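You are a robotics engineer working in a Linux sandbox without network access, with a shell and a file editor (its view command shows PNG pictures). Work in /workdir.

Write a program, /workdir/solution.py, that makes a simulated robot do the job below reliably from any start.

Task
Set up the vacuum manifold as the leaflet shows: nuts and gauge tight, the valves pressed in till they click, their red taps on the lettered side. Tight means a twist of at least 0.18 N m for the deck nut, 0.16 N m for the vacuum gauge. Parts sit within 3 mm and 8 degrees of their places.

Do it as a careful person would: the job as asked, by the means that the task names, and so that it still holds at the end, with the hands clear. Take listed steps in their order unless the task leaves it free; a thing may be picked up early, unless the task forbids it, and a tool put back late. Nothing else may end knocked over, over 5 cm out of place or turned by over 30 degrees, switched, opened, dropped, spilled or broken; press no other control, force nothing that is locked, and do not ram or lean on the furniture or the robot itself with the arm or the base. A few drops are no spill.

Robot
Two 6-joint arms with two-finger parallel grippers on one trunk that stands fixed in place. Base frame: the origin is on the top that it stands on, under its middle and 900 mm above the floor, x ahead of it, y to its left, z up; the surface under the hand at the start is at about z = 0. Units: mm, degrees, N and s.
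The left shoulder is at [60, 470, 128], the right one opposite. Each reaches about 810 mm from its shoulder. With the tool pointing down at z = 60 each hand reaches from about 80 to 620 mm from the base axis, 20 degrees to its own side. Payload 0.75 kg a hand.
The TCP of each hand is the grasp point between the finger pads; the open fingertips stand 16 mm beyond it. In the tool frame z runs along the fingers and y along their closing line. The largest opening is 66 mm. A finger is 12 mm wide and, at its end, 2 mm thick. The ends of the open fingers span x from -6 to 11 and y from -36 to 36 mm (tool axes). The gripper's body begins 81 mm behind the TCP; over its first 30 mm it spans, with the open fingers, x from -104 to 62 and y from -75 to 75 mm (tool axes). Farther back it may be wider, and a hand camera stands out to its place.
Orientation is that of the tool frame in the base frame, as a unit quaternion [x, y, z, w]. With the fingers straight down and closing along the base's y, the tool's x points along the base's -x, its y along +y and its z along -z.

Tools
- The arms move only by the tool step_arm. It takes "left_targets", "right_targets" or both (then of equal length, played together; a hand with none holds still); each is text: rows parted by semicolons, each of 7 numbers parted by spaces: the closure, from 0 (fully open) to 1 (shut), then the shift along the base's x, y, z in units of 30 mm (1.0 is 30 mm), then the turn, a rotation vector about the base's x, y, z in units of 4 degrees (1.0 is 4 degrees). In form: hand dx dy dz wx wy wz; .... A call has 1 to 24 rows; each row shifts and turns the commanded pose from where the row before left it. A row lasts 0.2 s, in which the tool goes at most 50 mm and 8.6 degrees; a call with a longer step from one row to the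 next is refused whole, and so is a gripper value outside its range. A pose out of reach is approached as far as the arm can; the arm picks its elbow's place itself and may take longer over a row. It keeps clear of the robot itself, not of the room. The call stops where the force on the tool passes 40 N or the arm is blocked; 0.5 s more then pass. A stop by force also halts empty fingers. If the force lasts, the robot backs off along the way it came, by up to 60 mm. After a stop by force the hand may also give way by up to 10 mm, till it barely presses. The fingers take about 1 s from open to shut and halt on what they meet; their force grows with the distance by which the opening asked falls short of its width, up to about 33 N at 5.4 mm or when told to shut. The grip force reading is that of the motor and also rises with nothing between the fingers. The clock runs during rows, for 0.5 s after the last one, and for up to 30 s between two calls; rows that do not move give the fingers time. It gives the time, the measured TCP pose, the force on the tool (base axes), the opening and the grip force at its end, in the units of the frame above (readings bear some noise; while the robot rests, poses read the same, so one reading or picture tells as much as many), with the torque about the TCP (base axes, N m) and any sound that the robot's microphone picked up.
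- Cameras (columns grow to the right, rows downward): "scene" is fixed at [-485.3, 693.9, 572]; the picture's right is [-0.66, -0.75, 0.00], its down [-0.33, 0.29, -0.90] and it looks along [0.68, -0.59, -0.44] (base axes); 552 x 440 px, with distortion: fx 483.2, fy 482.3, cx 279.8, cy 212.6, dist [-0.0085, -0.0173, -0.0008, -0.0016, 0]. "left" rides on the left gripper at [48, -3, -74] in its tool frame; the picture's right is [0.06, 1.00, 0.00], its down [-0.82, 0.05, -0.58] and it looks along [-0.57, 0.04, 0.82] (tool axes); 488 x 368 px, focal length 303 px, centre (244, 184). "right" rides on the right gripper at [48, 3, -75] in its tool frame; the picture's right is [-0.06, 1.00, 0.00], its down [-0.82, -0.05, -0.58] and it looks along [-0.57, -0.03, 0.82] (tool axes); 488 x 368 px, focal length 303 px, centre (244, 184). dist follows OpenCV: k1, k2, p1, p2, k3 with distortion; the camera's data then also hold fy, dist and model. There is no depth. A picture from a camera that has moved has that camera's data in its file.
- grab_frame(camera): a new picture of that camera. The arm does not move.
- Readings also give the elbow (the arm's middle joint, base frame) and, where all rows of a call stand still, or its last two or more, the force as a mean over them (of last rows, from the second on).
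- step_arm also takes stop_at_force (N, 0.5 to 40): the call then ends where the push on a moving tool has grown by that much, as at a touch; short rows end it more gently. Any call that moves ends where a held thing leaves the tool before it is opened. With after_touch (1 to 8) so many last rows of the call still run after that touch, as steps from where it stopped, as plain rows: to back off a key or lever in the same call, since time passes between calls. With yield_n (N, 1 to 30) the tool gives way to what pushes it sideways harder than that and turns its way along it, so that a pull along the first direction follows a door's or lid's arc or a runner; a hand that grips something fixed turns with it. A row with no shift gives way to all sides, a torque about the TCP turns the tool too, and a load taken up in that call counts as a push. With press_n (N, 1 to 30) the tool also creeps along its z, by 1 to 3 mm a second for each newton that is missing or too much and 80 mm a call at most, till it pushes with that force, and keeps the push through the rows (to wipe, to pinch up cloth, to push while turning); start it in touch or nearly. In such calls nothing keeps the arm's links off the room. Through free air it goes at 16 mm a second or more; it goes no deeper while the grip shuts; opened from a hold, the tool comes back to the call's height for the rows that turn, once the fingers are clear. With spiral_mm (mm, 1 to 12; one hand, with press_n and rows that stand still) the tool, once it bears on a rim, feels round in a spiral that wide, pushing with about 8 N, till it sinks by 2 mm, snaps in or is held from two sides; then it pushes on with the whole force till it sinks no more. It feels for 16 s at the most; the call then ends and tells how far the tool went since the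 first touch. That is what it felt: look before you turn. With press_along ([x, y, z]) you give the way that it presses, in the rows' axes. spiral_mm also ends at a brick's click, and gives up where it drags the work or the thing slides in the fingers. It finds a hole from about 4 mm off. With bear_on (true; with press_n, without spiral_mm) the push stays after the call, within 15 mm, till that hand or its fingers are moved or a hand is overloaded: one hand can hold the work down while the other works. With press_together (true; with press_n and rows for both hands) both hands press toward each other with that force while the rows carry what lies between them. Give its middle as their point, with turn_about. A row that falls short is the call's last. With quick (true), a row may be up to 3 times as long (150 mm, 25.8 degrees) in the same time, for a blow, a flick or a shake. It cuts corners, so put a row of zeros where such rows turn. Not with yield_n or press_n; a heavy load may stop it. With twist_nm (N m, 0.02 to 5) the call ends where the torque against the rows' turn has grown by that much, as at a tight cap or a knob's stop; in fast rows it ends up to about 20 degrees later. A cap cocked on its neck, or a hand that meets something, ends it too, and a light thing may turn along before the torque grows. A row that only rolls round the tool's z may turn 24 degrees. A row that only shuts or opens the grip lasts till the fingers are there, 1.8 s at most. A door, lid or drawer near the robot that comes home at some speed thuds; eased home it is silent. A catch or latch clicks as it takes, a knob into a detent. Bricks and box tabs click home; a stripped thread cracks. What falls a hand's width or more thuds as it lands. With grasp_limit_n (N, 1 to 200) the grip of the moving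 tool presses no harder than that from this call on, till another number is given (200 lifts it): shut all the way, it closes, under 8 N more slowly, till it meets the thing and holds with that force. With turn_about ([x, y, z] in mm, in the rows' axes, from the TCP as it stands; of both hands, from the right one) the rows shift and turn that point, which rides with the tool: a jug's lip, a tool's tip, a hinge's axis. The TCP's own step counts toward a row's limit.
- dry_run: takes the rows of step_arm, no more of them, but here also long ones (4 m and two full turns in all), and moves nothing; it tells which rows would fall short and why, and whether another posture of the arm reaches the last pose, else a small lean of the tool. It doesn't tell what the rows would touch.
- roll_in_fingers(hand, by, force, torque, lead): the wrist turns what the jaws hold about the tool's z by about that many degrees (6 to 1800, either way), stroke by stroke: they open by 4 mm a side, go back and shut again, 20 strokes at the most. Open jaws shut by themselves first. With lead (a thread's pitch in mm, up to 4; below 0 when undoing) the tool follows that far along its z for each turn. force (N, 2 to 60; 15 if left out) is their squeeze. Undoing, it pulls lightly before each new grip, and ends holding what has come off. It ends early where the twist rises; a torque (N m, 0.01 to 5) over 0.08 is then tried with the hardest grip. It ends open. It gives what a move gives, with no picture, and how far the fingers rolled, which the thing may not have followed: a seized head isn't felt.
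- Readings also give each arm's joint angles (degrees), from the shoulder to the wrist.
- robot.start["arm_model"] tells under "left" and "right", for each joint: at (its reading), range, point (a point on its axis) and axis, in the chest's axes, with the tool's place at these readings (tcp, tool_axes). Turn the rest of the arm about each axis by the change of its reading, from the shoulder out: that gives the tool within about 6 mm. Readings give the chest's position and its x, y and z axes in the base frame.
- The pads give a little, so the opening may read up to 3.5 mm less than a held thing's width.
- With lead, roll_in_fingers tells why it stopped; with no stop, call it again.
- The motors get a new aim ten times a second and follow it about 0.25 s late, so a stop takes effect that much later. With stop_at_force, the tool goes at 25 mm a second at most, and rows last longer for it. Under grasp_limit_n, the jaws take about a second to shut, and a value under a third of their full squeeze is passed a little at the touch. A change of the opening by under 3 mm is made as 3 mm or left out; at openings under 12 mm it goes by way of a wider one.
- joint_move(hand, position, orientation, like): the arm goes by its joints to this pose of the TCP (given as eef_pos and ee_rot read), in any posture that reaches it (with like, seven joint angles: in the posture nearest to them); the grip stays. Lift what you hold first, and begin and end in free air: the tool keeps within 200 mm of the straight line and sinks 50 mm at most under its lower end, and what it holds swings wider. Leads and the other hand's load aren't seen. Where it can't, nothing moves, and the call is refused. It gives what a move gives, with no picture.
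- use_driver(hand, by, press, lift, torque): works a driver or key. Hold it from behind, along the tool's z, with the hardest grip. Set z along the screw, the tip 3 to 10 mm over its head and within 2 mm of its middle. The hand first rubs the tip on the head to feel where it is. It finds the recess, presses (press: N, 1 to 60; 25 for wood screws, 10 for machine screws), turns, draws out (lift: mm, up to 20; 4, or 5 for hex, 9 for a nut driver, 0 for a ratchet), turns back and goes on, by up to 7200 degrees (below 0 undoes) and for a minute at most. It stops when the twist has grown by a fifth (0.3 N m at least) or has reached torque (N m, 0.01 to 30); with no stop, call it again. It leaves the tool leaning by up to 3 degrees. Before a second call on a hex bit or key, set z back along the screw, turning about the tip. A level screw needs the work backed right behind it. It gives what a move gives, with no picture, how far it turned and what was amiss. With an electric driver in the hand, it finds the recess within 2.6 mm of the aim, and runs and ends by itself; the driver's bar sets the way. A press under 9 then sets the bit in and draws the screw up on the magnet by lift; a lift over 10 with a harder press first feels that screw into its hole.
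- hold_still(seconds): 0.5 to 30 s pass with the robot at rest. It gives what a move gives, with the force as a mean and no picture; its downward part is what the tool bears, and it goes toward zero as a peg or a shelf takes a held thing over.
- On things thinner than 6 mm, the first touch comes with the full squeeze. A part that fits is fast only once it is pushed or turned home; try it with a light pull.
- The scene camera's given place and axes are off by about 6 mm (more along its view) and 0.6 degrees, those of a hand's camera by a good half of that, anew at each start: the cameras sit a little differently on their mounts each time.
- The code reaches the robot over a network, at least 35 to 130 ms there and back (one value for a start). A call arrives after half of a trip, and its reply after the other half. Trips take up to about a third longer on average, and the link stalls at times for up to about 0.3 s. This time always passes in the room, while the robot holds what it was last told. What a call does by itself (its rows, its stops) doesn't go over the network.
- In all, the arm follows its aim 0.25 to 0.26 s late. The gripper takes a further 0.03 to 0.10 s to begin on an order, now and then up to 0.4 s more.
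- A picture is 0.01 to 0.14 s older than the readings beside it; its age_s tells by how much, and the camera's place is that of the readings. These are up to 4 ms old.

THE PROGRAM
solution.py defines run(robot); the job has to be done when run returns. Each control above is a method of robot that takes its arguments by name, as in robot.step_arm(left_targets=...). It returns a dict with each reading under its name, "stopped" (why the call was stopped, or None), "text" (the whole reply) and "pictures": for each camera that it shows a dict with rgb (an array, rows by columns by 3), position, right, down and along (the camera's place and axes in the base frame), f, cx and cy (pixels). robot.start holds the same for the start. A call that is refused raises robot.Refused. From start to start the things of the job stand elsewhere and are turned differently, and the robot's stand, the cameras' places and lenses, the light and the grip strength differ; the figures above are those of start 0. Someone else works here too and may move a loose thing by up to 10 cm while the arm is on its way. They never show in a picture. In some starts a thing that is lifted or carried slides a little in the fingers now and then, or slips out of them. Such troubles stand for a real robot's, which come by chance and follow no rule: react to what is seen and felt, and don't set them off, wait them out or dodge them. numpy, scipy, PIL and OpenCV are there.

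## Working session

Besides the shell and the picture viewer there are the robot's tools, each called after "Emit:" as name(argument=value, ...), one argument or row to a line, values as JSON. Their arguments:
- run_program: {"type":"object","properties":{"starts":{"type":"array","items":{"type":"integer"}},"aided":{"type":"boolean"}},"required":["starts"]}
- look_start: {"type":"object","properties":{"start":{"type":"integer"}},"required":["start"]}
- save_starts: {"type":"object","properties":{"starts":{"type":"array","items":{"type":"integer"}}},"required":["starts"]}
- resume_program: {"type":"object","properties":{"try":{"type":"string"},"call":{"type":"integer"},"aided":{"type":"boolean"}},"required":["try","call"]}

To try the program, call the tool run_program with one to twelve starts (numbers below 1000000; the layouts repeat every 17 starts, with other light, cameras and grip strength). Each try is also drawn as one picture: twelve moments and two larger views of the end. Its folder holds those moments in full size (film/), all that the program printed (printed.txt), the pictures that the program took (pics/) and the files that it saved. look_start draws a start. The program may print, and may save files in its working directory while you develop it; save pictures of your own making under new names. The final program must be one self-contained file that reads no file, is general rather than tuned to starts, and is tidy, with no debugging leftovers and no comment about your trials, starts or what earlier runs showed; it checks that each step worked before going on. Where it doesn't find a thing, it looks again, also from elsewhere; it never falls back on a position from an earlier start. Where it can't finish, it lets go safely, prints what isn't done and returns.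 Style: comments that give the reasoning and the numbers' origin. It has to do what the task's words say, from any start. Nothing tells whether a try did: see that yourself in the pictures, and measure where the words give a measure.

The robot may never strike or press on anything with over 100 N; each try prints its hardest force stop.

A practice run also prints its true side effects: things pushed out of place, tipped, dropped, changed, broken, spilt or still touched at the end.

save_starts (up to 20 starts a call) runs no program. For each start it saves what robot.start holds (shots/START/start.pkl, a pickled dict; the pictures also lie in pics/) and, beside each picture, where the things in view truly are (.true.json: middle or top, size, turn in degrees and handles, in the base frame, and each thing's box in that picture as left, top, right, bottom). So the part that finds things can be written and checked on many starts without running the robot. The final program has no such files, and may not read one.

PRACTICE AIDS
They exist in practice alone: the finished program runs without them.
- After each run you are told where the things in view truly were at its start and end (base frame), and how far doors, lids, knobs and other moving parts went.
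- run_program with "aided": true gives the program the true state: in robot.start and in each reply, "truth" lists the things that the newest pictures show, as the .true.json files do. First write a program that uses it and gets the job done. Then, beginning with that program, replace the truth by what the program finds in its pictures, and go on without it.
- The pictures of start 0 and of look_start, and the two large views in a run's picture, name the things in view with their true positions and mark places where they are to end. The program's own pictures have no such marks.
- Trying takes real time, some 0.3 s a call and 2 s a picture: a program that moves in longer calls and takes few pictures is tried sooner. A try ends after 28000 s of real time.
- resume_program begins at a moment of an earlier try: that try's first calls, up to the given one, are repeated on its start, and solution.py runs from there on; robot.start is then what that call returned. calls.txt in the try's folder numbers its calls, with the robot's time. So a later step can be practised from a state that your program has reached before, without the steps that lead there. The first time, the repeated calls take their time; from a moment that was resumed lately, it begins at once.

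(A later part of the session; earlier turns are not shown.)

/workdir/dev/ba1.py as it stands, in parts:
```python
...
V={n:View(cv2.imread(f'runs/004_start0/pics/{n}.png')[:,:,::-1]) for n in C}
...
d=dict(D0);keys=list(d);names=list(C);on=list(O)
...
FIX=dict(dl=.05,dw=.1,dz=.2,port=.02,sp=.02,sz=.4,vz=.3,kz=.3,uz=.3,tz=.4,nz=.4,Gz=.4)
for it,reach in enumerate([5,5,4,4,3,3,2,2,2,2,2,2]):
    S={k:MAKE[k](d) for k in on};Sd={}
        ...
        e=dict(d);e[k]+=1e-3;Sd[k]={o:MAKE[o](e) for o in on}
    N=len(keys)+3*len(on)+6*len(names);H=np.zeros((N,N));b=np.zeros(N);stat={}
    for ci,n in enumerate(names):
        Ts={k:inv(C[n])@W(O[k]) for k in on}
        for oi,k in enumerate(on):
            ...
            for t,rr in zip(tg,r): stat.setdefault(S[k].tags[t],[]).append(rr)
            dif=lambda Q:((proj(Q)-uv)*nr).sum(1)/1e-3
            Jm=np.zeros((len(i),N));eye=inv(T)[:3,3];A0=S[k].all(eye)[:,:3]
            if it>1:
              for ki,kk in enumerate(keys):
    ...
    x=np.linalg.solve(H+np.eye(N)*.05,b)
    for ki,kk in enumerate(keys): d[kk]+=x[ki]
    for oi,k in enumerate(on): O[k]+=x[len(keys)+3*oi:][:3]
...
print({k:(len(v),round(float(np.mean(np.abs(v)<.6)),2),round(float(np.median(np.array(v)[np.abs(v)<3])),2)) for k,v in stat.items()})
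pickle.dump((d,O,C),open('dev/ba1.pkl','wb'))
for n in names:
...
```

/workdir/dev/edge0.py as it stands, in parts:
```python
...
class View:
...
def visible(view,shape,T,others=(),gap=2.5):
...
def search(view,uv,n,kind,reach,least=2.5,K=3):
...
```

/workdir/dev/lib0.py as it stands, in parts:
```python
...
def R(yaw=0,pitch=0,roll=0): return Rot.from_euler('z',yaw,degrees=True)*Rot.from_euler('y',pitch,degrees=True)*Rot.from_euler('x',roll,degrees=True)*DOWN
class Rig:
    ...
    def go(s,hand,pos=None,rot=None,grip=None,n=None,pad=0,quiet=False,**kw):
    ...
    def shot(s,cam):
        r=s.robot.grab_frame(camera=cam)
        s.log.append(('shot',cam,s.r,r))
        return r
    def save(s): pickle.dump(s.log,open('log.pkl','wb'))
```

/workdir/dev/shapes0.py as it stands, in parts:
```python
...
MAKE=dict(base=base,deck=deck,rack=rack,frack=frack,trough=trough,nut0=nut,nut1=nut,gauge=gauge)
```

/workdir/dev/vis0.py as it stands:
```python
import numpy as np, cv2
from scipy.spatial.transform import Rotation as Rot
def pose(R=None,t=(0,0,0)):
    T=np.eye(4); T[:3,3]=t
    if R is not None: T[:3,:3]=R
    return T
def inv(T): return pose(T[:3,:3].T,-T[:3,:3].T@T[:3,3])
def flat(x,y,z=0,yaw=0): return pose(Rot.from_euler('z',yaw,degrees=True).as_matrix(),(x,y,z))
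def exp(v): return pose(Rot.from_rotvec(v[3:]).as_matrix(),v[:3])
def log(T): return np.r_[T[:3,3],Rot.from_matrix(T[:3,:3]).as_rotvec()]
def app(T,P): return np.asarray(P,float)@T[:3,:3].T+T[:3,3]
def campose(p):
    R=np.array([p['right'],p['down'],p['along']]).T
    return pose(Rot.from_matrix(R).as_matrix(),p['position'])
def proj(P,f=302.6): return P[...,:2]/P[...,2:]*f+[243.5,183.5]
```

View /workdir/dev/m.png

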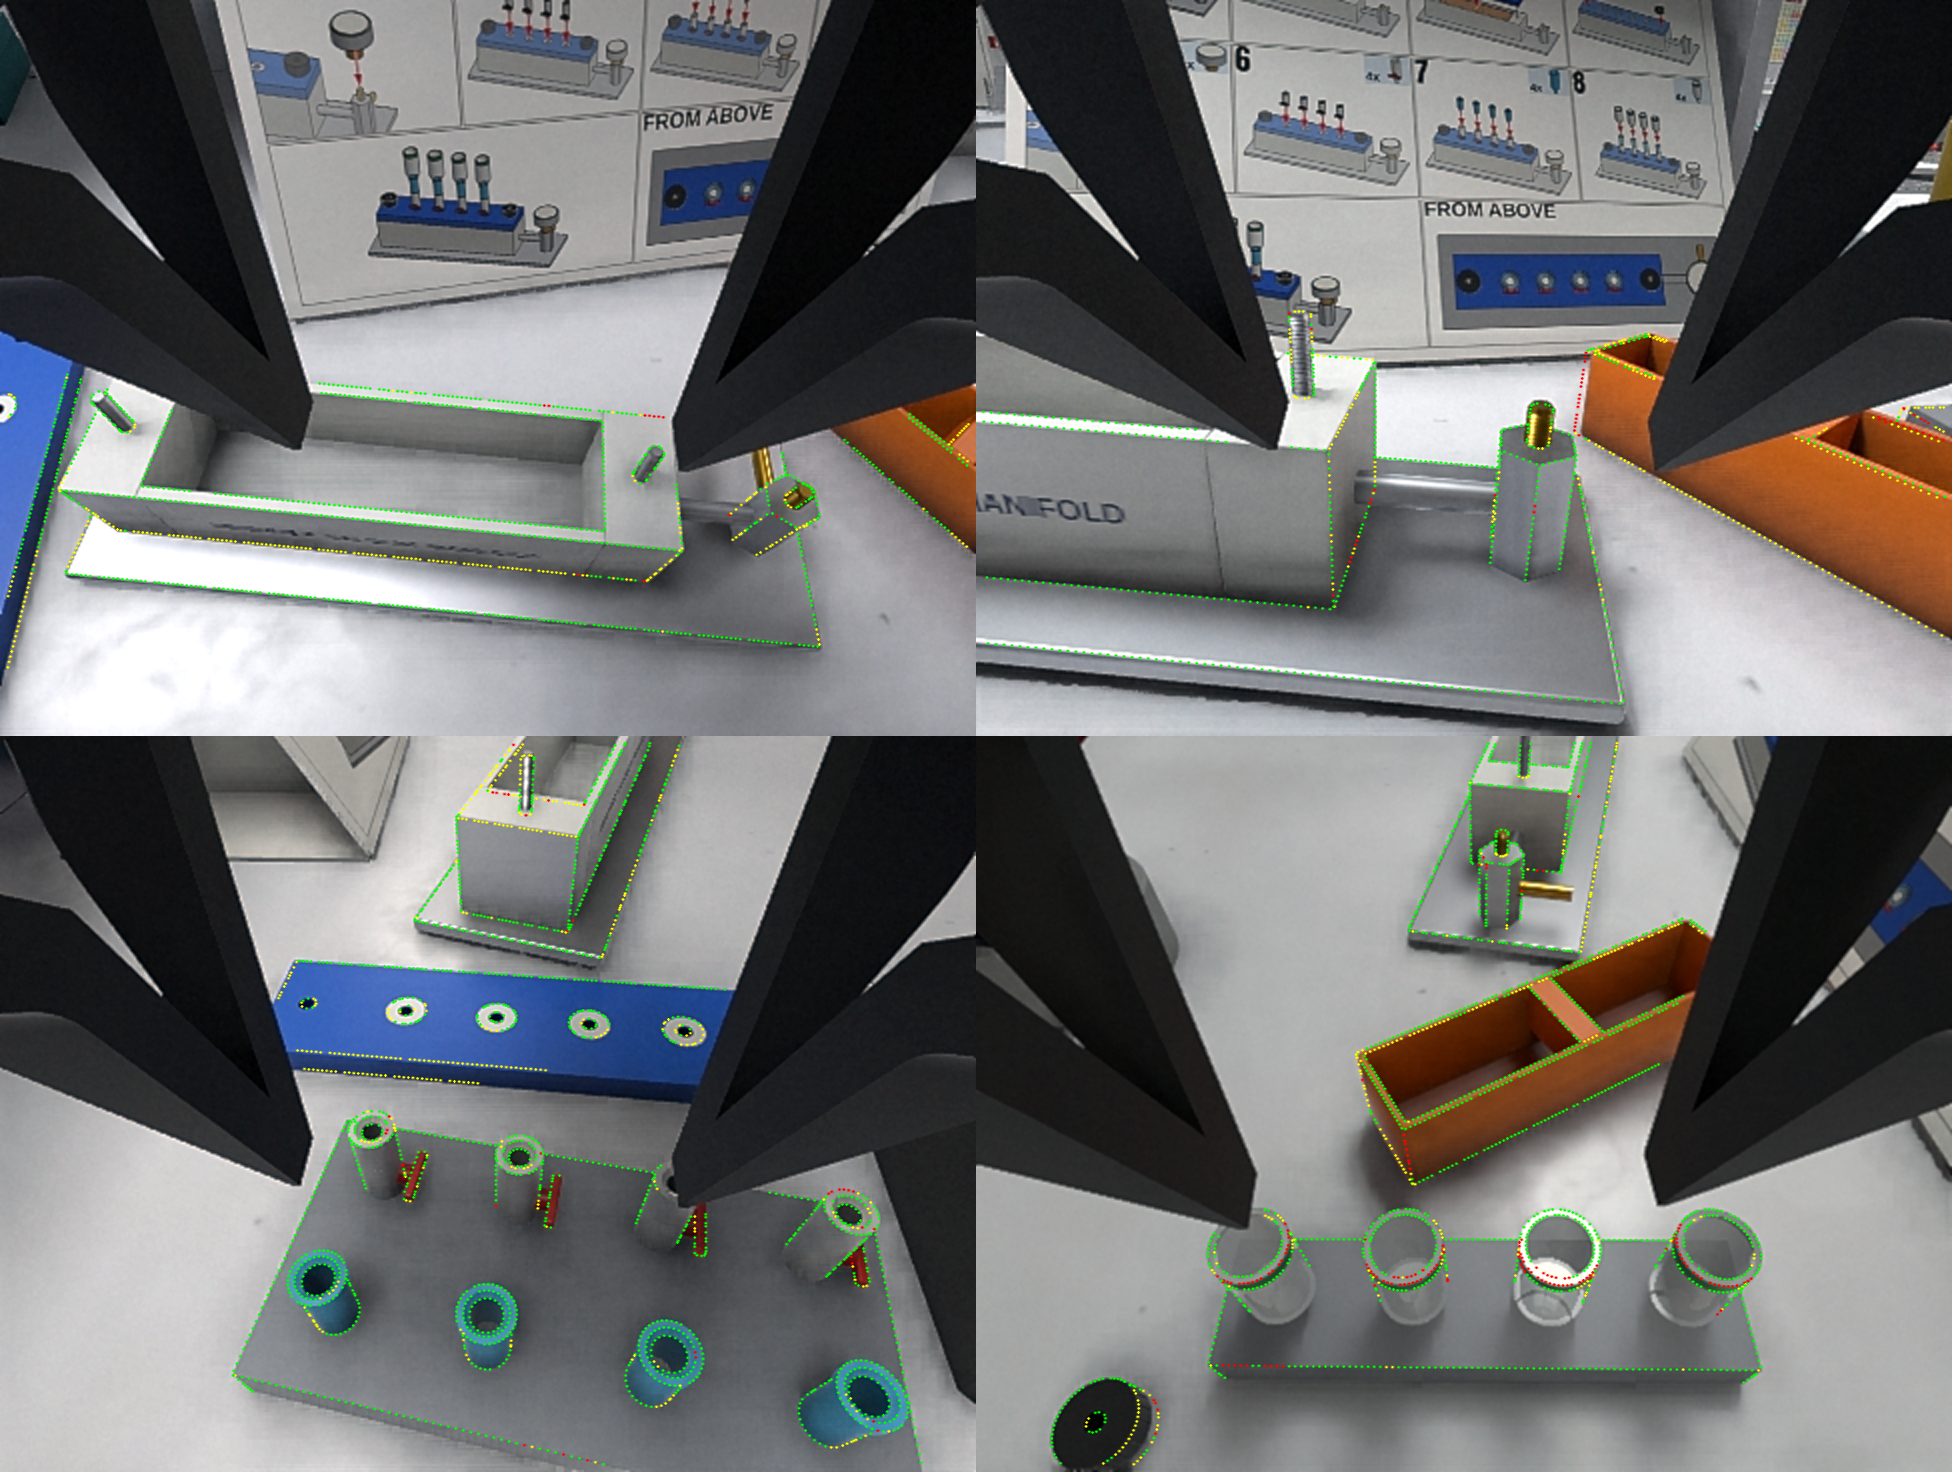

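```bash
cd /workdir; python3 - <<'E'
import re
s=open('dev/vis0.py').read()
s=s.replace("def proj(P,f=302.6): return P[...,:2]/P[...,2:]*f+[243.5,183.5]","""def proj(P,f=302.6):
    x=P[...,:2]/P[...,2:]
    if np.ndim(f):
        r=np.minimum((x*x).sum(-1,keepdims=True),1.5); return x*(1+f[1]*r/100+f[5]*r*r/100)*np.array([f[0],f[0]+f[4]])+[243.5+f[2],183.5+f[3]]
    return x*f+[243.5,183.5]""")
open('dev/vis0.py','w').write(s)
s=open('dev/ba1.py').read()
s=s.replace("for it,reach","K={h:np.array([302.6,0,0,0,0,0]) for h in('left','right')}\nd,O,C=pickle.load(open('dev/ba1.pkl','rb'))\nfor it,reach")
s=s.replace("[5,5,4,4,3,3,2,2,2,2,2,2]","[3,3,3,2,2,2,2,2]").replace("if it>1:","if 1:")
s=s.replace("6*len(names);H","6*len(names)+12;H").replace("        Ts={k:inv","        h=n[4:];V[n].f=K[h]\n        Ts={k:inv")
s=s.replace("dif=lambda Q:((proj(Q)-uv)","dif=lambda Q,f=K[h]:((proj(Q,f)-uv)")
s=s.replace("            H+=Jm.T","            for a in range(6): Jm[:,N-12+6*(h=='right')+a]=dif(app(T,P),K[h]+1e-3*np.eye(6)[a])\n            H+=Jm.T")
s=s.replace("    for ki,kk in enumerate(keys): d[kk]+=x[ki]","    K['left']+=x[-12:-6];K['right']+=x[-6:];print(K)\n    for ki,kk in enumerate(keys): d[kk]+=x[ki]").replace("open('dev/ba1.pkl','wb')","open('dev/ba2.pkl','wb')")
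open('dev/ba2.py','w').write(s)
E
python3 dev/ba2.py
```

```text
{'left': array([302.49,  -0.12,   0.05,  -0.26,  -0.3 ,   0.07]), 'right': array([303.25,   0.33,   0.11,   1.03,  -0.23,  -0.19])}
{'left': array([302.46,  -0.15,   0.07,  -0.38,  -0.45,   0.08]), 'right': array([303.69,   0.53,   0.2 ,   1.76,  -0.34,  -0.35])}
{'left': array([302.3 ,  -0.17,   0.11,  -0.54,  -0.53,   0.1 ]), 'right': array([304.1 ,   0.6 ,   0.31,   2.24,  -0.43,  -0.43])}
{'left': array([302.12,  -0.18,   0.17,  -0.51,  -0.55,   0.11]), 'right': array([304.34,   0.61,   0.33,   2.55,  -0.45,  -0.48])}
{'left': array([301.99,  -0.18,   0.2 ,  -0.53,  -0.55,   0.11]), 'right': array([304.53,   0.64,   0.36,   2.86,  -0.51,  -0.53])}
{'left': array([301.96,  -0.18,   0.21,  -0.52,  -0.57,   0.11]), 'right': array([304.72,   0.67,   0.39,   3.16,  -0.57,  -0.6 ])}
{'left': array([301.94,  -0.18,   0.19,  -0.49,  -0.58,   0.12]), 'right': array([304.84,   0.7 ,   0.4 ,   3.38,  -0.6 ,  -0.65])}
{'left': array([301.96,  -0.21,   0.12,  -0.4 ,  -0.6 ,   0.14]), 'right': array([304.92,   0.72,   0.39,   3.51,  -0.62,  -0.68])}
{'pz': 9.35, 'px': 164.64, 'py': 49.45, 'bx': -29.92, 'bl': 119.89, 'bw': 28.82, 'bz': 59.37, 'cl': 90.19, 'cw': 24.16, 'sx': 105.04, 'sz': 83.27, 'sr': 2.87, 'gx': 142.56, 'gz': 60.73, 'gb': 49.68, 'gr': 3.03, 'hr': 12.05, 'pipez': 33.0, 'piper': 4.0, 'by': 40.0, 'bbz': 33.0, 'bbr': 3.5, 'dl': 119.99, 'dw': 29.07, 'dz': 11.55, 'port': 40.03, 'hole': 105.12, 'ro': 8.57, 'ri': 3.18, 'rh': 3.39, 'rx': 89.83, 'ry': 44.97, 'rz': 18.48, 'sp': 45.0, 'sy': 22.52, 'vz': 49.46, 'vr': 6.84, 'vm': 4.82, 'vb': 3.09, 'vbz': 47.81, 'tapy': 11.32, 'tapx': 8.77, 'tapz': 26.83, 'taph': 1.29, 'tapt': 1.33, 'kz': 44.35, 'kr': 7.52, 'km': 5.82, 'kb': 4.33, 'kbz': 42.88, 'kc': 41.0, 'kbody':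 6.5, 'fx': 89.53, 'fy': 22.2, 'fz': 17.9, 'uz': 62.93, 'ur': 11.56, 'ui': 9.65, 'ug': 58.07, 'ugt': 62.51, 'tl': 87.74, 'tw': 22.06, 'tz': 42.78, 'ti': 2.41, 'bar': 5.87, 'barz': 42.61, 'tb': 2.1, 'nr': 12.79, 'nz': 15.03, 'nh': 3.13, 'Gr': 21.4, 'Gz': 34.95, 'Gd': 19.95, 'Gb': 17.38, 'Gt': 34.12, 'Gs': 7.31}
{'base': array([ 271.81,  158.93, -103.8 ]), 'deck': array([289.79, 378.81,  -1.35]), 'rack': array([275.21, 499.4 ,  -6.79]), 'frack': array([ 219.42, -206.36,   -1.66]), 'trough': array([259.  , -90.28,  28.46]), 'nut0': array([  96.12, -241.48,    0.  ]), 'nut1': array([ 226.03, -322.03,   -0.  ]), 'gauge': array([ 342.02, -308.08,    0.  ])}
{'plate': (2247, 0.77, 0.02), 'hex': (732, 0.8, -0.01), 'brasstop': (47, 0.57, -0.04), 'brass': (97, 0.51, -0.04), 'brassfoot': (45, 0.56, -0.27), 'body': (3368, 0.84, -0.01), 'studtop': (64, 0.62, -0.24), 'stud': (313, 0.89, 0.0), 'studfoot': (72, 0.51, -0.57), 'cav': (1468, 0.95, -0.01), 'deck': (2053, 0.75, -0.01), 'ring': (768, 0.77, 0.02), 'port': (280, 0.78, -0.02), 'hole': (86, 0.92, -0.04), 'rack': (1022, 0.87, -0.03), 'trough': (1816, 0.64, -0.1), 'tin': (1046, 0.72, 0.01), 'bar': (186, 0.91, -0.0), 'frack': (573, 0.83, 0.0), 'uside': (313, 0.65, -0.4), 'ug': (253, 0.87, 0.06), 'utop': (245, 0.92, 0.08), 'ugt': (246, 0.3, 0.09), 'uin': (417, 0.78, 0.04), 'nside': (28, 0.57, 0.07), 'ntop': (93, 0.83, -0.05), 'nfoot': (34, 0.09, -1.56), 'nhole': (20, 1.0, -0.03), 'Gbot': (12, 0.83, -0.07), 'Gside': (9, 0.89, 0.06), 'Gtop': (14, 0.71, 0.03), 'Gdial': (24, 0.83, 0.05), 'Gs': (9, 0.33, -0.62), 'vtop': (499, 0.94, -0.01), 'vside': (486, 0.74, -0.01), 'vmouth': (352, 0.85, -0.02), 'tap': (475, 0.8, -0.04), 'vbore': (228, 0.89, -0.03), 'kside': (248, 0.8, -0.41), 'kfoot': (198, 0.9, -0.39), 'ktop': (556, 0.96, 0.01), 'kmouth':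 (421, 0.67, -0.04), 'kbore': (297, 0.89, -0.02)}
003_left [-9.69 -1.07  9.6 ] [-3.33  1.15  0.85]
006_left [-9.3  -1.76  9.38] [-3.09  2.48  1.34]
008_left [-11.18  -2.17   6.01] [-3.31  0.66  2.06]
010_left [-10.32  -2.88   9.75] [-2.61  2.47  1.61]
013_left [-15.91  -0.08   1.85] [-2.05  3.32  1.23]
015_left [-16.64  -0.27   1.24] [-1.97  3.18  1.54]
017_left [-17.54  -1.49   1.28] [-2.45  2.71  1.47]
021_left [-5.2   4.18  1.98] [-3.2   0.97  1.12]
026_left [-4.08  5.48  2.68] [-2.79 -1.45  1.65]
029_left [-4.83  5.45  2.61] [-2.82 -1.16  2.31]
031_left [-8.25 -0.15  4.26] [-2.19 -2.08  1.46]
034_left [-8.24  0.38  4.36] [-2.27 -1.95  2.02]
036_left [-3.19 11.45  3.16] [-2.33 -2.38  2.06]
040_left [ 0.14 -4.59  8.93] [-2.89 -1.96  1.99]
042_left [-4.59 -8.66 -0.12] [-3.68  0.21  1.93]
046_right [-6.34  0.7  -0.57] [ 2.21 -0.24  2.68]
049_right [ 0.02  0.49 -1.22] [ 3.22 -0.07  2.76]
051_right [-2.56  2.15 -0.84] [ 2.89 -0.55  2.47]
053_right [ 1.08 -1.23  0.28] [ 2.04 -3.16  0.45]
```

```bash
cd /workdir; cat > solution.py <<'E'
import sys; sys.path.insert(0,'/workdir/dev')
from lib0 import *
def run(robot):
    g=Rig(robot)
    def look(h,pt,yaw,pitch,dist,roll=0):
        rot=R(yaw,pitch,roll)
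        ray=np.array([-np.sin(np.radians(22)),0,np.cos(np.radians(22))])
        pos=np.array(pt)-rot.apply(np.array([48,0,-74])+ray*dist)
        g.go(h,pos,rot,pad=2,quiet=True); return g.shot(h)
    g.go('right',[280,-250,220],R(),quiet=True)
    look('left',[272,159,60],-14,0,220)
    p0=g.cmd['left'][0].copy()
    for ax in range(3):
        for k in [2,4,6,8,10,12,10,8,6,4,2,0,-2,-4,-2,0]:
            g.go('left',p0+k*np.eye(3)[ax],pad=1,quiet=True); g.shot('left')
    for k in [1,2,3,2,1,0,-1,-2,-1,0]:
        g.go('left',rot=R(-14+k),pad=1,quiet=True); g.shot('left')
    for k in range(3):
        g.go('left',pad=1,quiet=True); g.shot('left')
    rng=np.random.default_rng(0)
    for i in range(24):
        pt=[[272,159,60],[290,379,20],[275,480,30]][i//8]
        look('left',np.array(pt)+rng.uniform(-25,25,3)*[1,1,0],rng.uniform(-70,30),rng.uniform(-15,10),rng.uniform(190,260),rng.uniform(-10,10))
    g.go('left',[280,450,200],R(),quiet=True)
    for i in range(24):
        pt=[[230,-170,40],[255,60,60],[272,159,60]][i//8]
        look('right',np.array(pt)+rng.uniform(-25,25,3)*[1,1,0],rng.uniform(-30,70),rng.uniform(-15,10),rng.uniform(200,260),rng.uniform(-10,10))
    g.save()
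E
```

```text
(no output)
```

Emit:
run_program(
  starts=[0],
)

```text
start 0: the program ran to its end; ended at 189 s after 222 calls; force stops 0; side effects: none; picture: runs/005_start0/film.png
truly, at the start (base frame, mm): manifold base middle [272.0, 159.0, 42.0], turned -104.0 degrees; waste trough middle [259.0, -90.0, 22.0], turned 28.0 degrees; manifold deck middle [290.0, 379.0, 6.0], turned -1.0 degrees; spin column middle [211.0, 528.0, 26.0], turned -97.0 degrees; column funnel middle [152.0, -205.0, 34.0], turned -92.0 degrees; spin column middle [255.0, 522.0, 26.0], turned -97.0 degrees; column funnel middle [197.0, -206.0, 34.0], turned -92.0 degrees; spin column middle [300.0, 517.0, 26.0], turned -97.0 degrees; column funnel middle [242.0, -207.0, 34.0], turned -92.0 degrees; spin column middle [345.0, 512.0, 26.0], turned -97.0 degrees; column funnel middle [287.0, -209.0, 34.0], turned -92.0 degrees; deck nut middle [96.0, -242.0, 8.0], turned -82.0 degrees; deck nut middle [226.0, -322.0, 8.0], turned -101.0 degrees; vacuum gauge middle [342.0, -308.0, 18.0], turned -58.0 degrees; luer valve middle [202.0, 483.0, 29.0], turned -97.0 degrees; luer valve middle [247.0, 478.0, 29.0], turned -97.0 degrees
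truly, at the end (base frame, mm): manifold base middle [272.0, 159.0, 42.0], turned -104.0 degrees; waste trough middle [259.0, -90.0, 22.0], turned 28.0 degrees; manifold deck middle [290.0, 379.0, 6.0], turned -1.0 degrees; spin column middle [211.0, 528.0, 26.0], turned -97.0 degrees; column funnel middle [152.0, -205.0, 34.0], turned -92.0 degrees; spin column middle [255.0, 522.0, 26.0], turned -97.0 degrees; column funnel middle [197.0, -206.0, 34.0], turned -92.0 degrees; spin column middle [300.0, 517.0, 26.0], turned -97.0 degrees; column funnel middle [242.0, -207.0, 34.0], turned -92.0 degrees; spin column middle [345.0, 512.0, 26.0], turned -97.0 degrees; column funnel middle [287.0, -209.0, 34.0], turned -92.0 degrees; deck nut middle [96.0, -242.0, 8.0], turned -82.0 degrees; deck nut middle [226.0, -322.0, 8.0], turned -101.0 degrees; vacuum gauge middle [342.0, -308.0, 18.0], turned -58.0 degrees; luer valve middle [202.0, 483.0, 29.0], turned -97.0 degrees; luer valve middle [247.0, 478.0, 29.0], turned -97.0 degrees
```

```bash
cd /workdir; cat > dev/kin0.py <<'E'
from shapes0 import *
import pickle,json
from scipy.optimize import least_squares
np.set_printoptions(precision=2,suppress=True,linewidth=200)
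JJ=[0,1,3,4,5,6]
class Kin:
    def __init__(s,m):
        s.a=np.array(m['axis'])[JJ];s.a/=np.linalg.norm(s.a,axis=1)[:,None];s.p=np.array(m['point'])[JJ]+[0,0,127.9];s.q0=np.array(m['at'])[JJ]
        s.T0=pose(Rot.from_matrix(np.array(m['tool_axes']).T).as_matrix(),np.array(m['tcp'])+[0,0,127.9])
    def fk(s,q,full=False):
        T=np.eye(4);A=[];P=[]
        for a,p,d in zip(s.a,s.p,np.radians(q-s.q0)):
            A.append(T[:3,:3]@a);P.append(app(T,p));R=Rot.from_rotvec(a*d).as_matrix();T=T@pose(R,p-R@p)
        return (T@s.T0,np.array(A),np.array(P)) if full else T@s.T0
    def ik(s,T,q):
        q=np.array(q,float)
        for _ in range(8):
            F,A,P=s.fk(q,True);J=np.c_[np.cross(A,F[:3,3]-P),A].T
            q+=np.degrees(np.linalg.solve(J,np.r_[T[:3,3]-F[:3,3],Rot.from_matrix(T[:3,:3]@F[:3,:3].T).as_rotvec()]))
        return q
    def grav(s,q):
        F,A,P=s.fk(q,True);g=np.array([0,0,-9.81e-3])
        M=[(.8,(P[1]+P[2])/2,2),(.7,(P[2]+P[4])/2,3),(.4,P[4],4),(.9,app(F,[-5,0,-110]),6)]
        return np.array([sum(m*A[j]@np.cross(c-P[j],g) for m,c,k in M if j<k) for j in range(6)])
def tool(r,h): return pose(Rot.from_quat(r[h+'_ee_rot']).as_matrix(),r[h+'_eef_pos'])
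def fitcam(view,C,items,reaches=(10,6,4,2,2),prior=(10,2)):
    C0=C.copy();Pi=np.diag([1/prior[0]**2]*3+[1/np.radians(prior[1])**2]*3)
    for reach in reaches:
        Ps=[];Ns=[];Cs=[];Ss=[];Ts=[(s,inv(C)@W) for s,W in items]
        for (s,W),(_,T) in zip(items,Ts):
            i,P,uv,n,kind,tg=visible(view,s,T,[o for o in Ts if o[1] is not T])
            if len(i)<3: continue
            off,st=search(view,uv,n,kind,reach);Ps.append(app(W,P));Ns.append(n);Cs.append(off+(uv*n).sum(1)[:,None]);Ss.append(st)
        P,n,c,st=map(np.concatenate,(Ps,Ns,Cs,Ss));k=np.arange(len(P))
        for sc in np.geomspace(reach*.5,max(.5,reach*.15),5):
            Q=app(inv(C),P);uv=proj(Q,view.f);r=c-(uv*n).sum(1)[:,None];w=np.minimum(st/10,1)/(1+(r/sc)**2)**2;j=w.argmax(1);r=r[k,j];w=w[k,j]/sc**2/4
            g=np.c_[n,-(n*Q[:,:2]).sum(1)/Q[:,2]]*302.6/Q[:,2:];J=-np.c_[g,np.cross(Q,g)]
            H=J.T@(J*w[:,None]);C=C@exp(np.linalg.solve(H+Pi,J.T@(w*r)-Pi@log(inv(C0)@C)))
    return C,H,np.mean(np.abs(r)<.7),len(r)
E
cat > dev/k2.py <<'E'
import sys; sys.path.insert(0,'dev')
from kin0 import *
d,O,C=pickle.load(open('dev/ba2.pkl','rb'))
items=[(MAKE[k](d),flat(o[0],o[1],0,o[2])) for k,o in O.items()]
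L4=pickle.load(open('runs/004_start0/log.pkl','rb'));L5=pickle.load(open('runs/005_start0/log.pkl','rb'));st=L4[0][3]
import glob
files=[f.split('/')[-1][:-4] for f in sorted(glob.glob('runs/004_start0/pics/*t.png')) if '000_' not in f]
K={h:Kin(st['arm_model'][h]) for h in('left','right')}
X={h:inv(tool(st,h))@campose(st['pictures'][h]) for h in K}
data={h:[] for h in K}
for n,(k,h,r,s) in zip(files,[x for x in L4 if x[0]=='shot']):
    if n in C: data[h].append((K[h].ik(campose(s['pictures'][h])@inv(X[h]),np.array(r[h+'_joint angles'])[JJ]),C[n]))
def model(h,q,x): return K[h].fk(q+x[:6]+x[12:18]*K[h].grav(q))@X[h]@exp(x[6:12]*[1,1,1,.01745,.01745,.01745])
def calib(h):
    def res(x): return np.r_[np.concatenate([log(inv(model(h,q,x))@c)*[1,1,1,150,150,150] for q,c in data[h]]),x/np.r_[[2]*6,3,3,3,.4,.4,.4,[.5]*6]]
    s=least_squares(res,np.zeros(18),loss='soft_l1');print(h,s.x,np.std(s.fun[:-18].reshape(-1,6),0));return s.x
x={h:calib(h) for h in K};out=[]
prev=None
for i,(k,h,r,s) in enumerate(L5):
    if k=='go': cmd=r;continue
    if k!='shot': continue
    q=K[h].ik(campose(s['pictures'][h])@inv(X[h]),np.array(r[h+'_joint angles'])[JJ])
    v=View(s['pictures'][h]['rgb']);c,H,fr,n=fitcam(v,model(h,q,x[h]),items)
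    qc=K[h].ik(pose(Rot.from_quat(cmd[1]).as_matrix(),cmd[0]),q)
    out.append((h,q,qc,c,H,fr,n,r))
    if h=='right' and fr>.6: data[h].append((q,c));x[h]=calib(h) if len(data[h])%6==0 else x[h]
pickle.dump((out,X,x),open('dev/k2.pkl','wb'))
E
time python3 dev/k2.py; cat > dev/k3.py <<'E'
import sys; sys.path.insert(0,'dev')
from kin0 import *
out,X,x=pickle.load(open('dev/k2.pkl','rb'));st=pickle.load(open('shots/0/start.pkl','rb'));K={h:Kin(st['arm_model'][h]) for h in('left','right')}
h,q0,qc0,c0,*_=out[0]
E=X[h]@exp(x[h][6:12]*[1,1,1,.01745,.01745,.01745]);t0=K[h].ik(c0@inv(E),q0)
for h,q,qc,c,H,fr,n,r in out[:62]:
    t=K[h].ik(c@inv(E),q)
    print((K[h].fk(qc)-K[h].fk(qc0))[:3,3].round().astype(int),'rd',(K[h].fk(q)-K[h].fk(q0))[:3,3].round(1),'tr',(c@inv(E)-c0@inv(E))[:3,3].round(1),'c-q',qc-q,'t-q',t-q-(t0-q0),round(fr,2))
E
python3 dev/k3.py
```

```text
left [-0.47 -1.15  1.78  2.79 -1.86  0.52 -0.39 -2.86 -9.92  0.24  0.   -0.02 -0.    0.05 -0.21  0.51 -0.16 -0.  ] [2.8  2.44 1.99 0.71 0.37 0.36]
right [ 0.21 -1.17 -0.29  1.39 -2.33 -2.63  1.29 -1.85 -2.79 -0.29 -0.19 -0.27 -0.    0.09  0.22 -0.03 -0.01 -0.  ] [0.4  1.17 0.7  0.36 0.21 0.29]
right [ 0.16 -0.8  -0.97  1.49 -2.5  -2.73  1.29 -1.48 -2.81 -0.21 -0.21 -0.29 -0.    0.04  0.39 -0.   -0.02 -0.  ] [0.39 1.15 1.16 0.59 0.25 0.27]
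right [ 0.29 -0.51 -0.62  1.59 -2.4  -2.64  0.87 -2.21 -2.47 -0.17 -0.32 -0.37  0.    0.01  0.29  0.08 -0.09  0.  ] [0.7  1.09 1.05 0.44 0.22 0.31]
right [ 0.05 -0.9  -0.61  1.75 -2.15 -2.86  0.79 -3.13 -0.8  -0.03 -0.25 -0.31 -0.    0.04  0.26  0.1  -0.01 -0.  ] [2.31 1.39 1.03 0.56 0.61 0.66]
right [ 0.05 -0.97 -1.5   1.75 -2.21 -2.86  0.67 -3.17 -0.55  0.01 -0.29 -0.34  0.    0.05  0.45  0.22 -0.18 -0.  ] [2.24 1.38 0.99 0.69 0.63 0.69]
[0 0 0] rd [0. 0. 0.] tr [0. 0. 0.] c-q [ 0.2  -0.84  0.56 -0.2  -0.59  0.14] t-q [0. 0. 0. 0. 0. 0.] 0.84
[2 0 0] rd [ 0.5 -0.1  0.1] tr [ 0.5  0.4 -0. ] c-q [-0.01 -0.68  0.4  -0.23 -0.55  0.09] t-q [-0.02 -0.09  0.13 -0.04 -0.06 -0.02] 0.83
[4 0 0] rd [1.6 0.7 0. ] tr [1.6 1.  0.2] c-q [-0.08 -0.45  0.11 -0.19 -0.46 -0.  ] t-q [-0.02 -0.05  0.03  0.02  0.03 -0.03] 0.84
[6 0 0] rd [3.2 1.4 0.5] tr [3.3 1.9 0.4] c-q [-0.09 -0.26 -0.03 -0.19 -0.46 -0.01] t-q [-0.07 -0.08  0.1   0.02 -0.02 -0.08] 0.85
[8 0 0] rd [5.5 2.7 0.7] tr [5.5 3.  0.6] c-q [ 0.07 -0.02 -0.27 -0.19 -0.38  0.21] t-q [ 0.01 -0.07  0.11 -0.02 -0.04  0.  ] 0.85
[10  0  0] rd [7.1 2.3 2.1] tr [7.3 2.9 2. ] c-q [-0.02  0.16 -0.22 -0.18 -0.34  0.14] t-q [-0.08 -0.1   0.14  0.01 -0.04 -0.09] 0.87
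[12  0  0] rd [9.  2.6 2.7] tr [9.1 3.3 2.8] c-q [-0.01  0.32 -0.29 -0.19 -0.3   0.12] t-q [-0.05 -0.14  0.17 -0.02 -0.04 -0.08] 0.85
[10  0  0] rd [9.1 2.4 3. ] tr [9.2 3.1 3. ] c-q [ 0.27  0.12 -0.01 -0.19 -0.34  0.4 ] t-q [-0.05 -0.15  0.19 -0.03 -0.06 -0.07] 0.87
[8 0 0] rd [7.5 1.5 3.1] tr [7.8 2.  3.2] c-q [ 0.25 -0.05  0.23 -0.18 -0.39  0.37] t-q [-0.07 -0.1   0.1  -0.   -0.02 -0.09] 0.84
[6 0 0] rd [6.2 0.7 3.3] tr [6.3 1.2 3.3] c-q [ 0.28 -0.23  0.48 -0.18 -0.44  0.38] t-q [-0.04 -0.1   0.12 -0.   -0.04 -0.07] 0.85
[4 0 0] rd [ 4.5 -0.1  3.1] tr [4.7 0.5 3.2] c-q [ 0.25 -0.41  0.66 -0.18 -0.46  0.31] t-q [-0.06 -0.11  0.12 -0.01 -0.04 -0.07] 0.85
[2 0 0] rd [2.1 0.6 0.8] tr [2.3 1.1 1. ] c-q [ 0.24 -0.58  0.42 -0.18 -0.47  0.28] t-q [-0.08 -0.07  0.06  0.02  0.01 -0.11] 0.84
[0 0 0] rd [ 0.2 -0.   0.6] tr [0.3 0.4 0.5] c-q [ 0.21 -0.72  0.54 -0.16 -0.49  0.3 ] t-q [-0.04 -0.07  0.1  -0.01 -0.04 -0.02] 0.85
[-2  0  0] rd [-1.5 -0.5  0.3] tr [-1.7 -0.3  0.4] c-q [ 0.21 -0.86  0.65 -0.15 -0.51  0.32] t-q [ 0.   -0.02  0.01  0.03  0.04  0.  ] 0.82
[-4  0  0] rd [-4.7  0.1 -0. ] tr [-4.6  0.2  0.1] c-q [ 0.08 -0.7   0.4  -0.15 -0.48  0.2 ] t-q [-0.05  0.03 -0.07  0.02  0.08 -0.03] 0.85
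[-2  0  0] rd [-3.9  0.4  0.1] tr [-4.   0.7  0.2] c-q [-0.07 -0.55  0.24 -0.14 -0.49  0.08] t-q [-0.05 -0.04  0.02  0.04  0.03 -0.04] 0.84
[0 0 0] rd [-3.3  1.   0.5] tr [-3.2  1.1  0.4] c-q [-0.21 -0.27 -0.02 -0.15 -0.45 -0.07] t-q [-0.05  0.05 -0.04  0.05  0.05 -0.05] 0.83
[0 2 0] rd [-2.3  1.4  0.3] tr [-2.2  1.8  0.5] c-q [-0.2  -0.63  0.37 -0.16 -0.49 -0.06] t-q [-0.08 -0.02 -0.02  0.05  0.09 -0.07] 0.82
[0 4 0] rd [-1.4  2.8  0.3] tr [-1.3  2.8  0.3] c-q [-0.13 -0.83  0.6  -0.15 -0.54 -0.02] t-q [-0.04  0.01 -0.04  0.03  0.04 -0.02] 0.84
[0 6 0] rd [-1.2  4.7  0.3] tr [-1.2  4.8  0.4] c-q [-0.11 -0.87  0.64 -0.15 -0.56 -0.03] t-q [-0.02 -0.   -0.04  0.03  0.08 -0.04] 0.84
[0 8 0] rd [-1.   6.5  0.6] tr [-1.1  6.9  0.6] c-q [-0.1  -0.91  0.75 -0.14 -0.62 -0.01] t-q [-0.06 -0.03  0.01  0.07  0.08 -0.06] 0.82
[ 0 10  0] rd [-2.   8.8  0.2] tr [-1.9  8.8  0.2] c-q [-0.22 -0.78  0.51 -0.15 -0.52 -0.13] t-q [-0.04  0.05 -0.08  0.04  0.09 -0.04] 0.84
[ 0 12  0] rd [-1.5 10.6  0.7] tr [-1.4 10.6  0.6] c-q [-0.17 -0.82  0.65 -0.14 -0.57 -0.09] t-q [-0.03  0.01 -0.02  0.03  0.05 -0.04] 0.85
[ 0 10  0] rd [-1.4 10.7  0.8] tr [-1.3 10.8  0.7] c-q [ 0.03 -0.49  0.29 -0.14 -0.53  0.11] t-q [-0.04 -0.01  0.01  0.03  0.03 -0.04] 0.85
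[0 8 0] rd [-1.3 10.6  1. ] tr [-1.2 10.8  0.9] c-q [ 0.2  -0.15 -0.06 -0.14 -0.47  0.28] t-q [-0.06 -0.02  0.02  0.05  0.02 -0.08] 0.84
[0 6 0] rd [-1.5 10.   1.4] tr [-1.1 10.5  1.3] c-q [ 0.31  0.16 -0.35 -0.15 -0.39  0.37] t-q [-0.12 -0.03  0.02  0.05  0.05 -0.14] 0.84
[0 4 0] rd [-1.5  8.1  3.3] tr [-1.5  8.5  3.2] c-q [ 0.3   0.47 -0.34 -0.14 -0.34  0.35] t-q [-0.04 -0.04  0.06  0.01  0.01 -0.04] 0.84
[0 2 0] rd [-1.9  5.7  5.8] tr [-1.7  6.   5.6] c-q [ 0.21  0.81 -0.27 -0.16 -0.27  0.26] t-q [-0.05 -0.01  0.03 -0.01  0.02 -0.06] 0.84
[0 0 0] rd [-1.7  4.6  5.3] tr [-1.6  4.8  5.3] c-q [ 0.31  0.9  -0.46 -0.15 -0.21  0.38] t-q [-0.04 -0.   -0.    0.02  0.03 -0.04] 0.85
[ 0 -2  0] rd [-3.4  3.1  5. ] tr [-3.2  3.5  5.1] c-q [ 0.1   1.12 -0.78 -0.13 -0.13  0.21] t-q [-0.08 -0.01 -0.    0.02  0.03 -0.06] 0.85
[ 0 -4  0] rd [-2.2  0.8  5.8] tr [-2.3  1.   6. ] c-q [ 0.25  1.12 -0.62 -0.14 -0.06  0.36] t-q [-0.01 -0.02  0.01  0.01  0.03 -0.01] 0.84
[ 0 -2  0] rd [-2.1  0.6  5.9] tr [-2.2  0.8  6.1] c-q [ 0.09  0.77 -0.22 -0.14 -0.11  0.2 ] t-q [-0.01 -0.02 -0.01  0.01  0.05 -0.01] 0.84
[0 0 0] rd [-2.1  0.6  5.9] tr [-2.2  0.8  6.1] c-q [-0.08  0.45  0.17 -0.14 -0.18  0.04] t-q [-0.02 -0.01 -0.02  0.01  0.06 -0.01] 0.85
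[0 0 2] rd [-2.9  1.6  6.1] tr [-2.7  1.9  6.2] c-q [-0.12  0.43 -0.15 -0.12 -0.17  0.  ] t-q [-0.07 -0.   -0.02  0.03  0.04 -0.08] 0.85
[0 0 4] rd [-2.7  1.5  7.8] tr [-2.5  1.8  7.8] c-q [-0.11  0.36 -0.12 -0.12 -0.15 -0.  ] t-q [-0.07 -0.02  0.02  0.03  0.01 -0.08] 0.85
[0 0 6] rd [-2.8  2.1  9. ] tr [-2.6  2.5  8.9] c-q [-0.06  0.3  -0.2  -0.12 -0.24  0.06] t-q [-0.06 -0.02  0.05  0.01 -0.02 -0.06] 0.86
[0 0 8] rd [-2.7  2.3 10.4] tr [-2.6  2.6 10.4] c-q [-0.04  0.26 -0.27 -0.13 -0.21  0.08] t-q [-0.06 -0.02  0.02  0.01  0.01 -0.05] 0.85
[ 0  0 10] rd [-2.4  2.4 12. ] tr [-2.2  2.8 12.1] c-q [ 0.03  0.22 -0.3  -0.13 -0.17  0.15] t-q [-0.07 -0.03  0.    0.03  0.06 -0.07] 0.84
[ 0  0 12] rd [-2.   2.2 13.4] tr [-2.1  2.7 13.2] c-q [ 0.06  0.16 -0.34 -0.13 -0.04  0.18] t-q [-0.04 -0.07  0.1   0.   -0.02 -0.02] 0.86
[ 0  0 10] rd [-1.8  1.9 13.9] tr [-1.8  2.3 13.8] c-q [ 0.07  0.19  0.11 -0.13 -0.43  0.18] t-q [-0.05 -0.05  0.08  0.02 -0.   -0.02] 0.85
[0 0 8] rd [-1.5  1.2 13.8] tr [-1.3  1.7 13.9] c-q [ 0.04  0.26  0.38 -0.11 -0.53  0.14] t-q [-0.11 -0.02 -0.    0.06  0.06 -0.11] 0.84
[0 0 6] rd [-0.9  0.2 13.7] tr [-0.7  0.7 13.9] c-q [ 0.05  0.28  0.72 -0.12 -0.56  0.13] t-q [-0.09 -0.04  0.02  0.03  0.06 -0.09] 0.84
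[0 0 4] rd [-0.8  0.2 10.7] tr [-0.6  0.7 10.9] c-q [ 0.05  0.31  0.5  -0.11 -0.3   0.15] t-q [-0.09 -0.02 -0.    0.03  0.08 -0.09] 0.83
[0 0 2] rd [-0.8  0.4  9.2] tr [-0.6  0.9  9.1] c-q [ 0.07  0.36  0.53 -0.13 -0.37  0.19] t-q [-0.1  -0.01  0.04  0.04  0.02 -0.1 ] 0.81
[0 0 0] rd [-0.6  0.2  8.1] tr [-0.6  0.9  8.1] c-q [ 0.09  0.37  0.7  -0.12 -0.51  0.18] t-q [-0.08 -0.07  0.1   0.05  0.   -0.1 ] 0.82
[ 0  0 -2] rd [-1.3  0.8  5.2] tr [-1.1  1.2  5.2] c-q [ 0.03  0.48  0.39 -0.11 -0.37  0.13] t-q [-0.07 -0.02  0.04  0.03 -0.   -0.09] 0.84
[ 0  0 -4] rd [-1.   0.8  4.2] tr [-1.2  1.2  4.1] c-q [ 0.07  0.49  0.58 -0.1  -0.54  0.17] t-q [-0.03 -0.05  0.09  0.05 -0.01 -0.04] 0.84
[ 0  0 -2] rd [-1.1  0.8  4. ] tr [-1.2  1.3  3.9] c-q [ 0.05  0.43  0.22 -0.1  -0.16  0.16] t-q [-0.06 -0.05  0.1   0.06 -0.   -0.08] 0.83
[0 0 0] rd [-1.8  1.6  3.8] tr [-1.6  1.9  3.9] c-q [ 0.04  0.43 -0.21 -0.11  0.07  0.15] t-q [-0.04  0.01 -0.03  0.01  0.06 -0.03] 0.84
[0 0 0] rd [-2.   1.5  4.2] tr [-1.7  1.9  3.9] c-q [ 0.    0.42 -0.12 -0.13 -0.05  0.36] t-q [-0.09 -0.02  0.08  0.02 -0.05 -0.1 ] 0.84
[0 0 0] rd [-1.6  2.2  3.7] tr [-1.4  2.4  3.9] c-q [ 0.03  0.43 -0.22  0.03 -0.02  0.06] t-q [-0.07 -0.01 -0.03  0.04  0.07 -0.07] 0.84
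[0 0 0] rd [-1.6  1.7  3.9] tr [-1.6  2.3  4.1] c-q [ 0.03  0.36 -0.1  -0.03 -0.07  0.14] t-q [-0.08 -0.08  0.05  0.07  0.06 -0.1 ] 0.81
[0 0 0] rd [-1.8  1.8  4.1] tr [-1.8  2.2  4. ] c-q [ 0.03  0.42 -0.15 -0.09 -0.06  0.03] t-q [-0.05 -0.04  0.06  0.02  0.01 -0.06] 0.83
[0 0 0] rd [-2.2  1.6  4. ] tr [-1.9  2.1  4.1] c-q [-0.02  0.41 -0.14 -0.13 -0.07 -0.05] t-q [-0.1  -0.05  0.05  0.03 -0.   -0.11] 0.85
[0 0 0] rd [-1.9  1.6  4.1] tr [-1.9  2.   4.1] c-q [ 0.06  0.4  -0.11 -0.18 -0.07  0.04] t-q [-0.03 -0.05  0.07  0.01 -0.   -0.03] 0.85
[0 0 0] rd [-1.8  1.6  4.3] tr [-2.1  1.9  4.2] c-q [ 0.09  0.43 -0.11 -0.23 -0.06 -0.11] t-q [ 0.02 -0.05  0.07 -0.02 -0.02  0.01] 0.85
[0 0 0] rd [-1.7  1.6  4.3] tr [-1.6  2.1  4.3] c-q [ 0.03  0.41 -0.08 -0.08 -0.07 -0.07] t-q [-0.07 -0.07  0.07  0.03 -0.   -0.09] 0.86
[0 0 0] rd [-1.9  1.8  4.3] tr [-1.8  2.1  4.2] c-q [ 0.04  0.45 -0.13 -0.13 -0.07  0.23] t-q [-0.04 -0.05  0.07 -0.02 -0.04 -0.04] 0.86
[0 0 0] rd [-1.8  1.8  4. ] tr [-1.7  2.1  4.2] c-q [ 0.06  0.43 -0.15 -0.15 -0.04  0.56] t-q [-0.03 -0.03  0.02 -0.01  0.03 -0.02] 0.85
[0 0 0] rd [-1.7  1.8  4.1] tr [-1.7  2.1  4.2] c-q [ 0.08  0.42 -0.13 -0.16 -0.06  0.56] t-q [-0.02 -0.04  0.04 -0.01  0.01 -0.01] 0.85
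[0 0 0] rd [-1.7  1.8  4.1] tr [-1.7  2.1  4.2] c-q [ 0.08  0.43 -0.13 -0.16 -0.05  0.55] t-q [-0.04 -0.05  0.04  0.    0.01 -0.04] 0.85
[0 0 0] rd [-1.6  1.9  4.1] tr [-1.6  2.1  4.2] c-q [ 0.11  0.44 -0.15 -0.17 -0.04  0.57] t-q [-0.02 -0.03  0.02  0.    0.02 -0.02] 0.85
real	0m29.585s
user	0m28.806s
sys	0m0.349s
```

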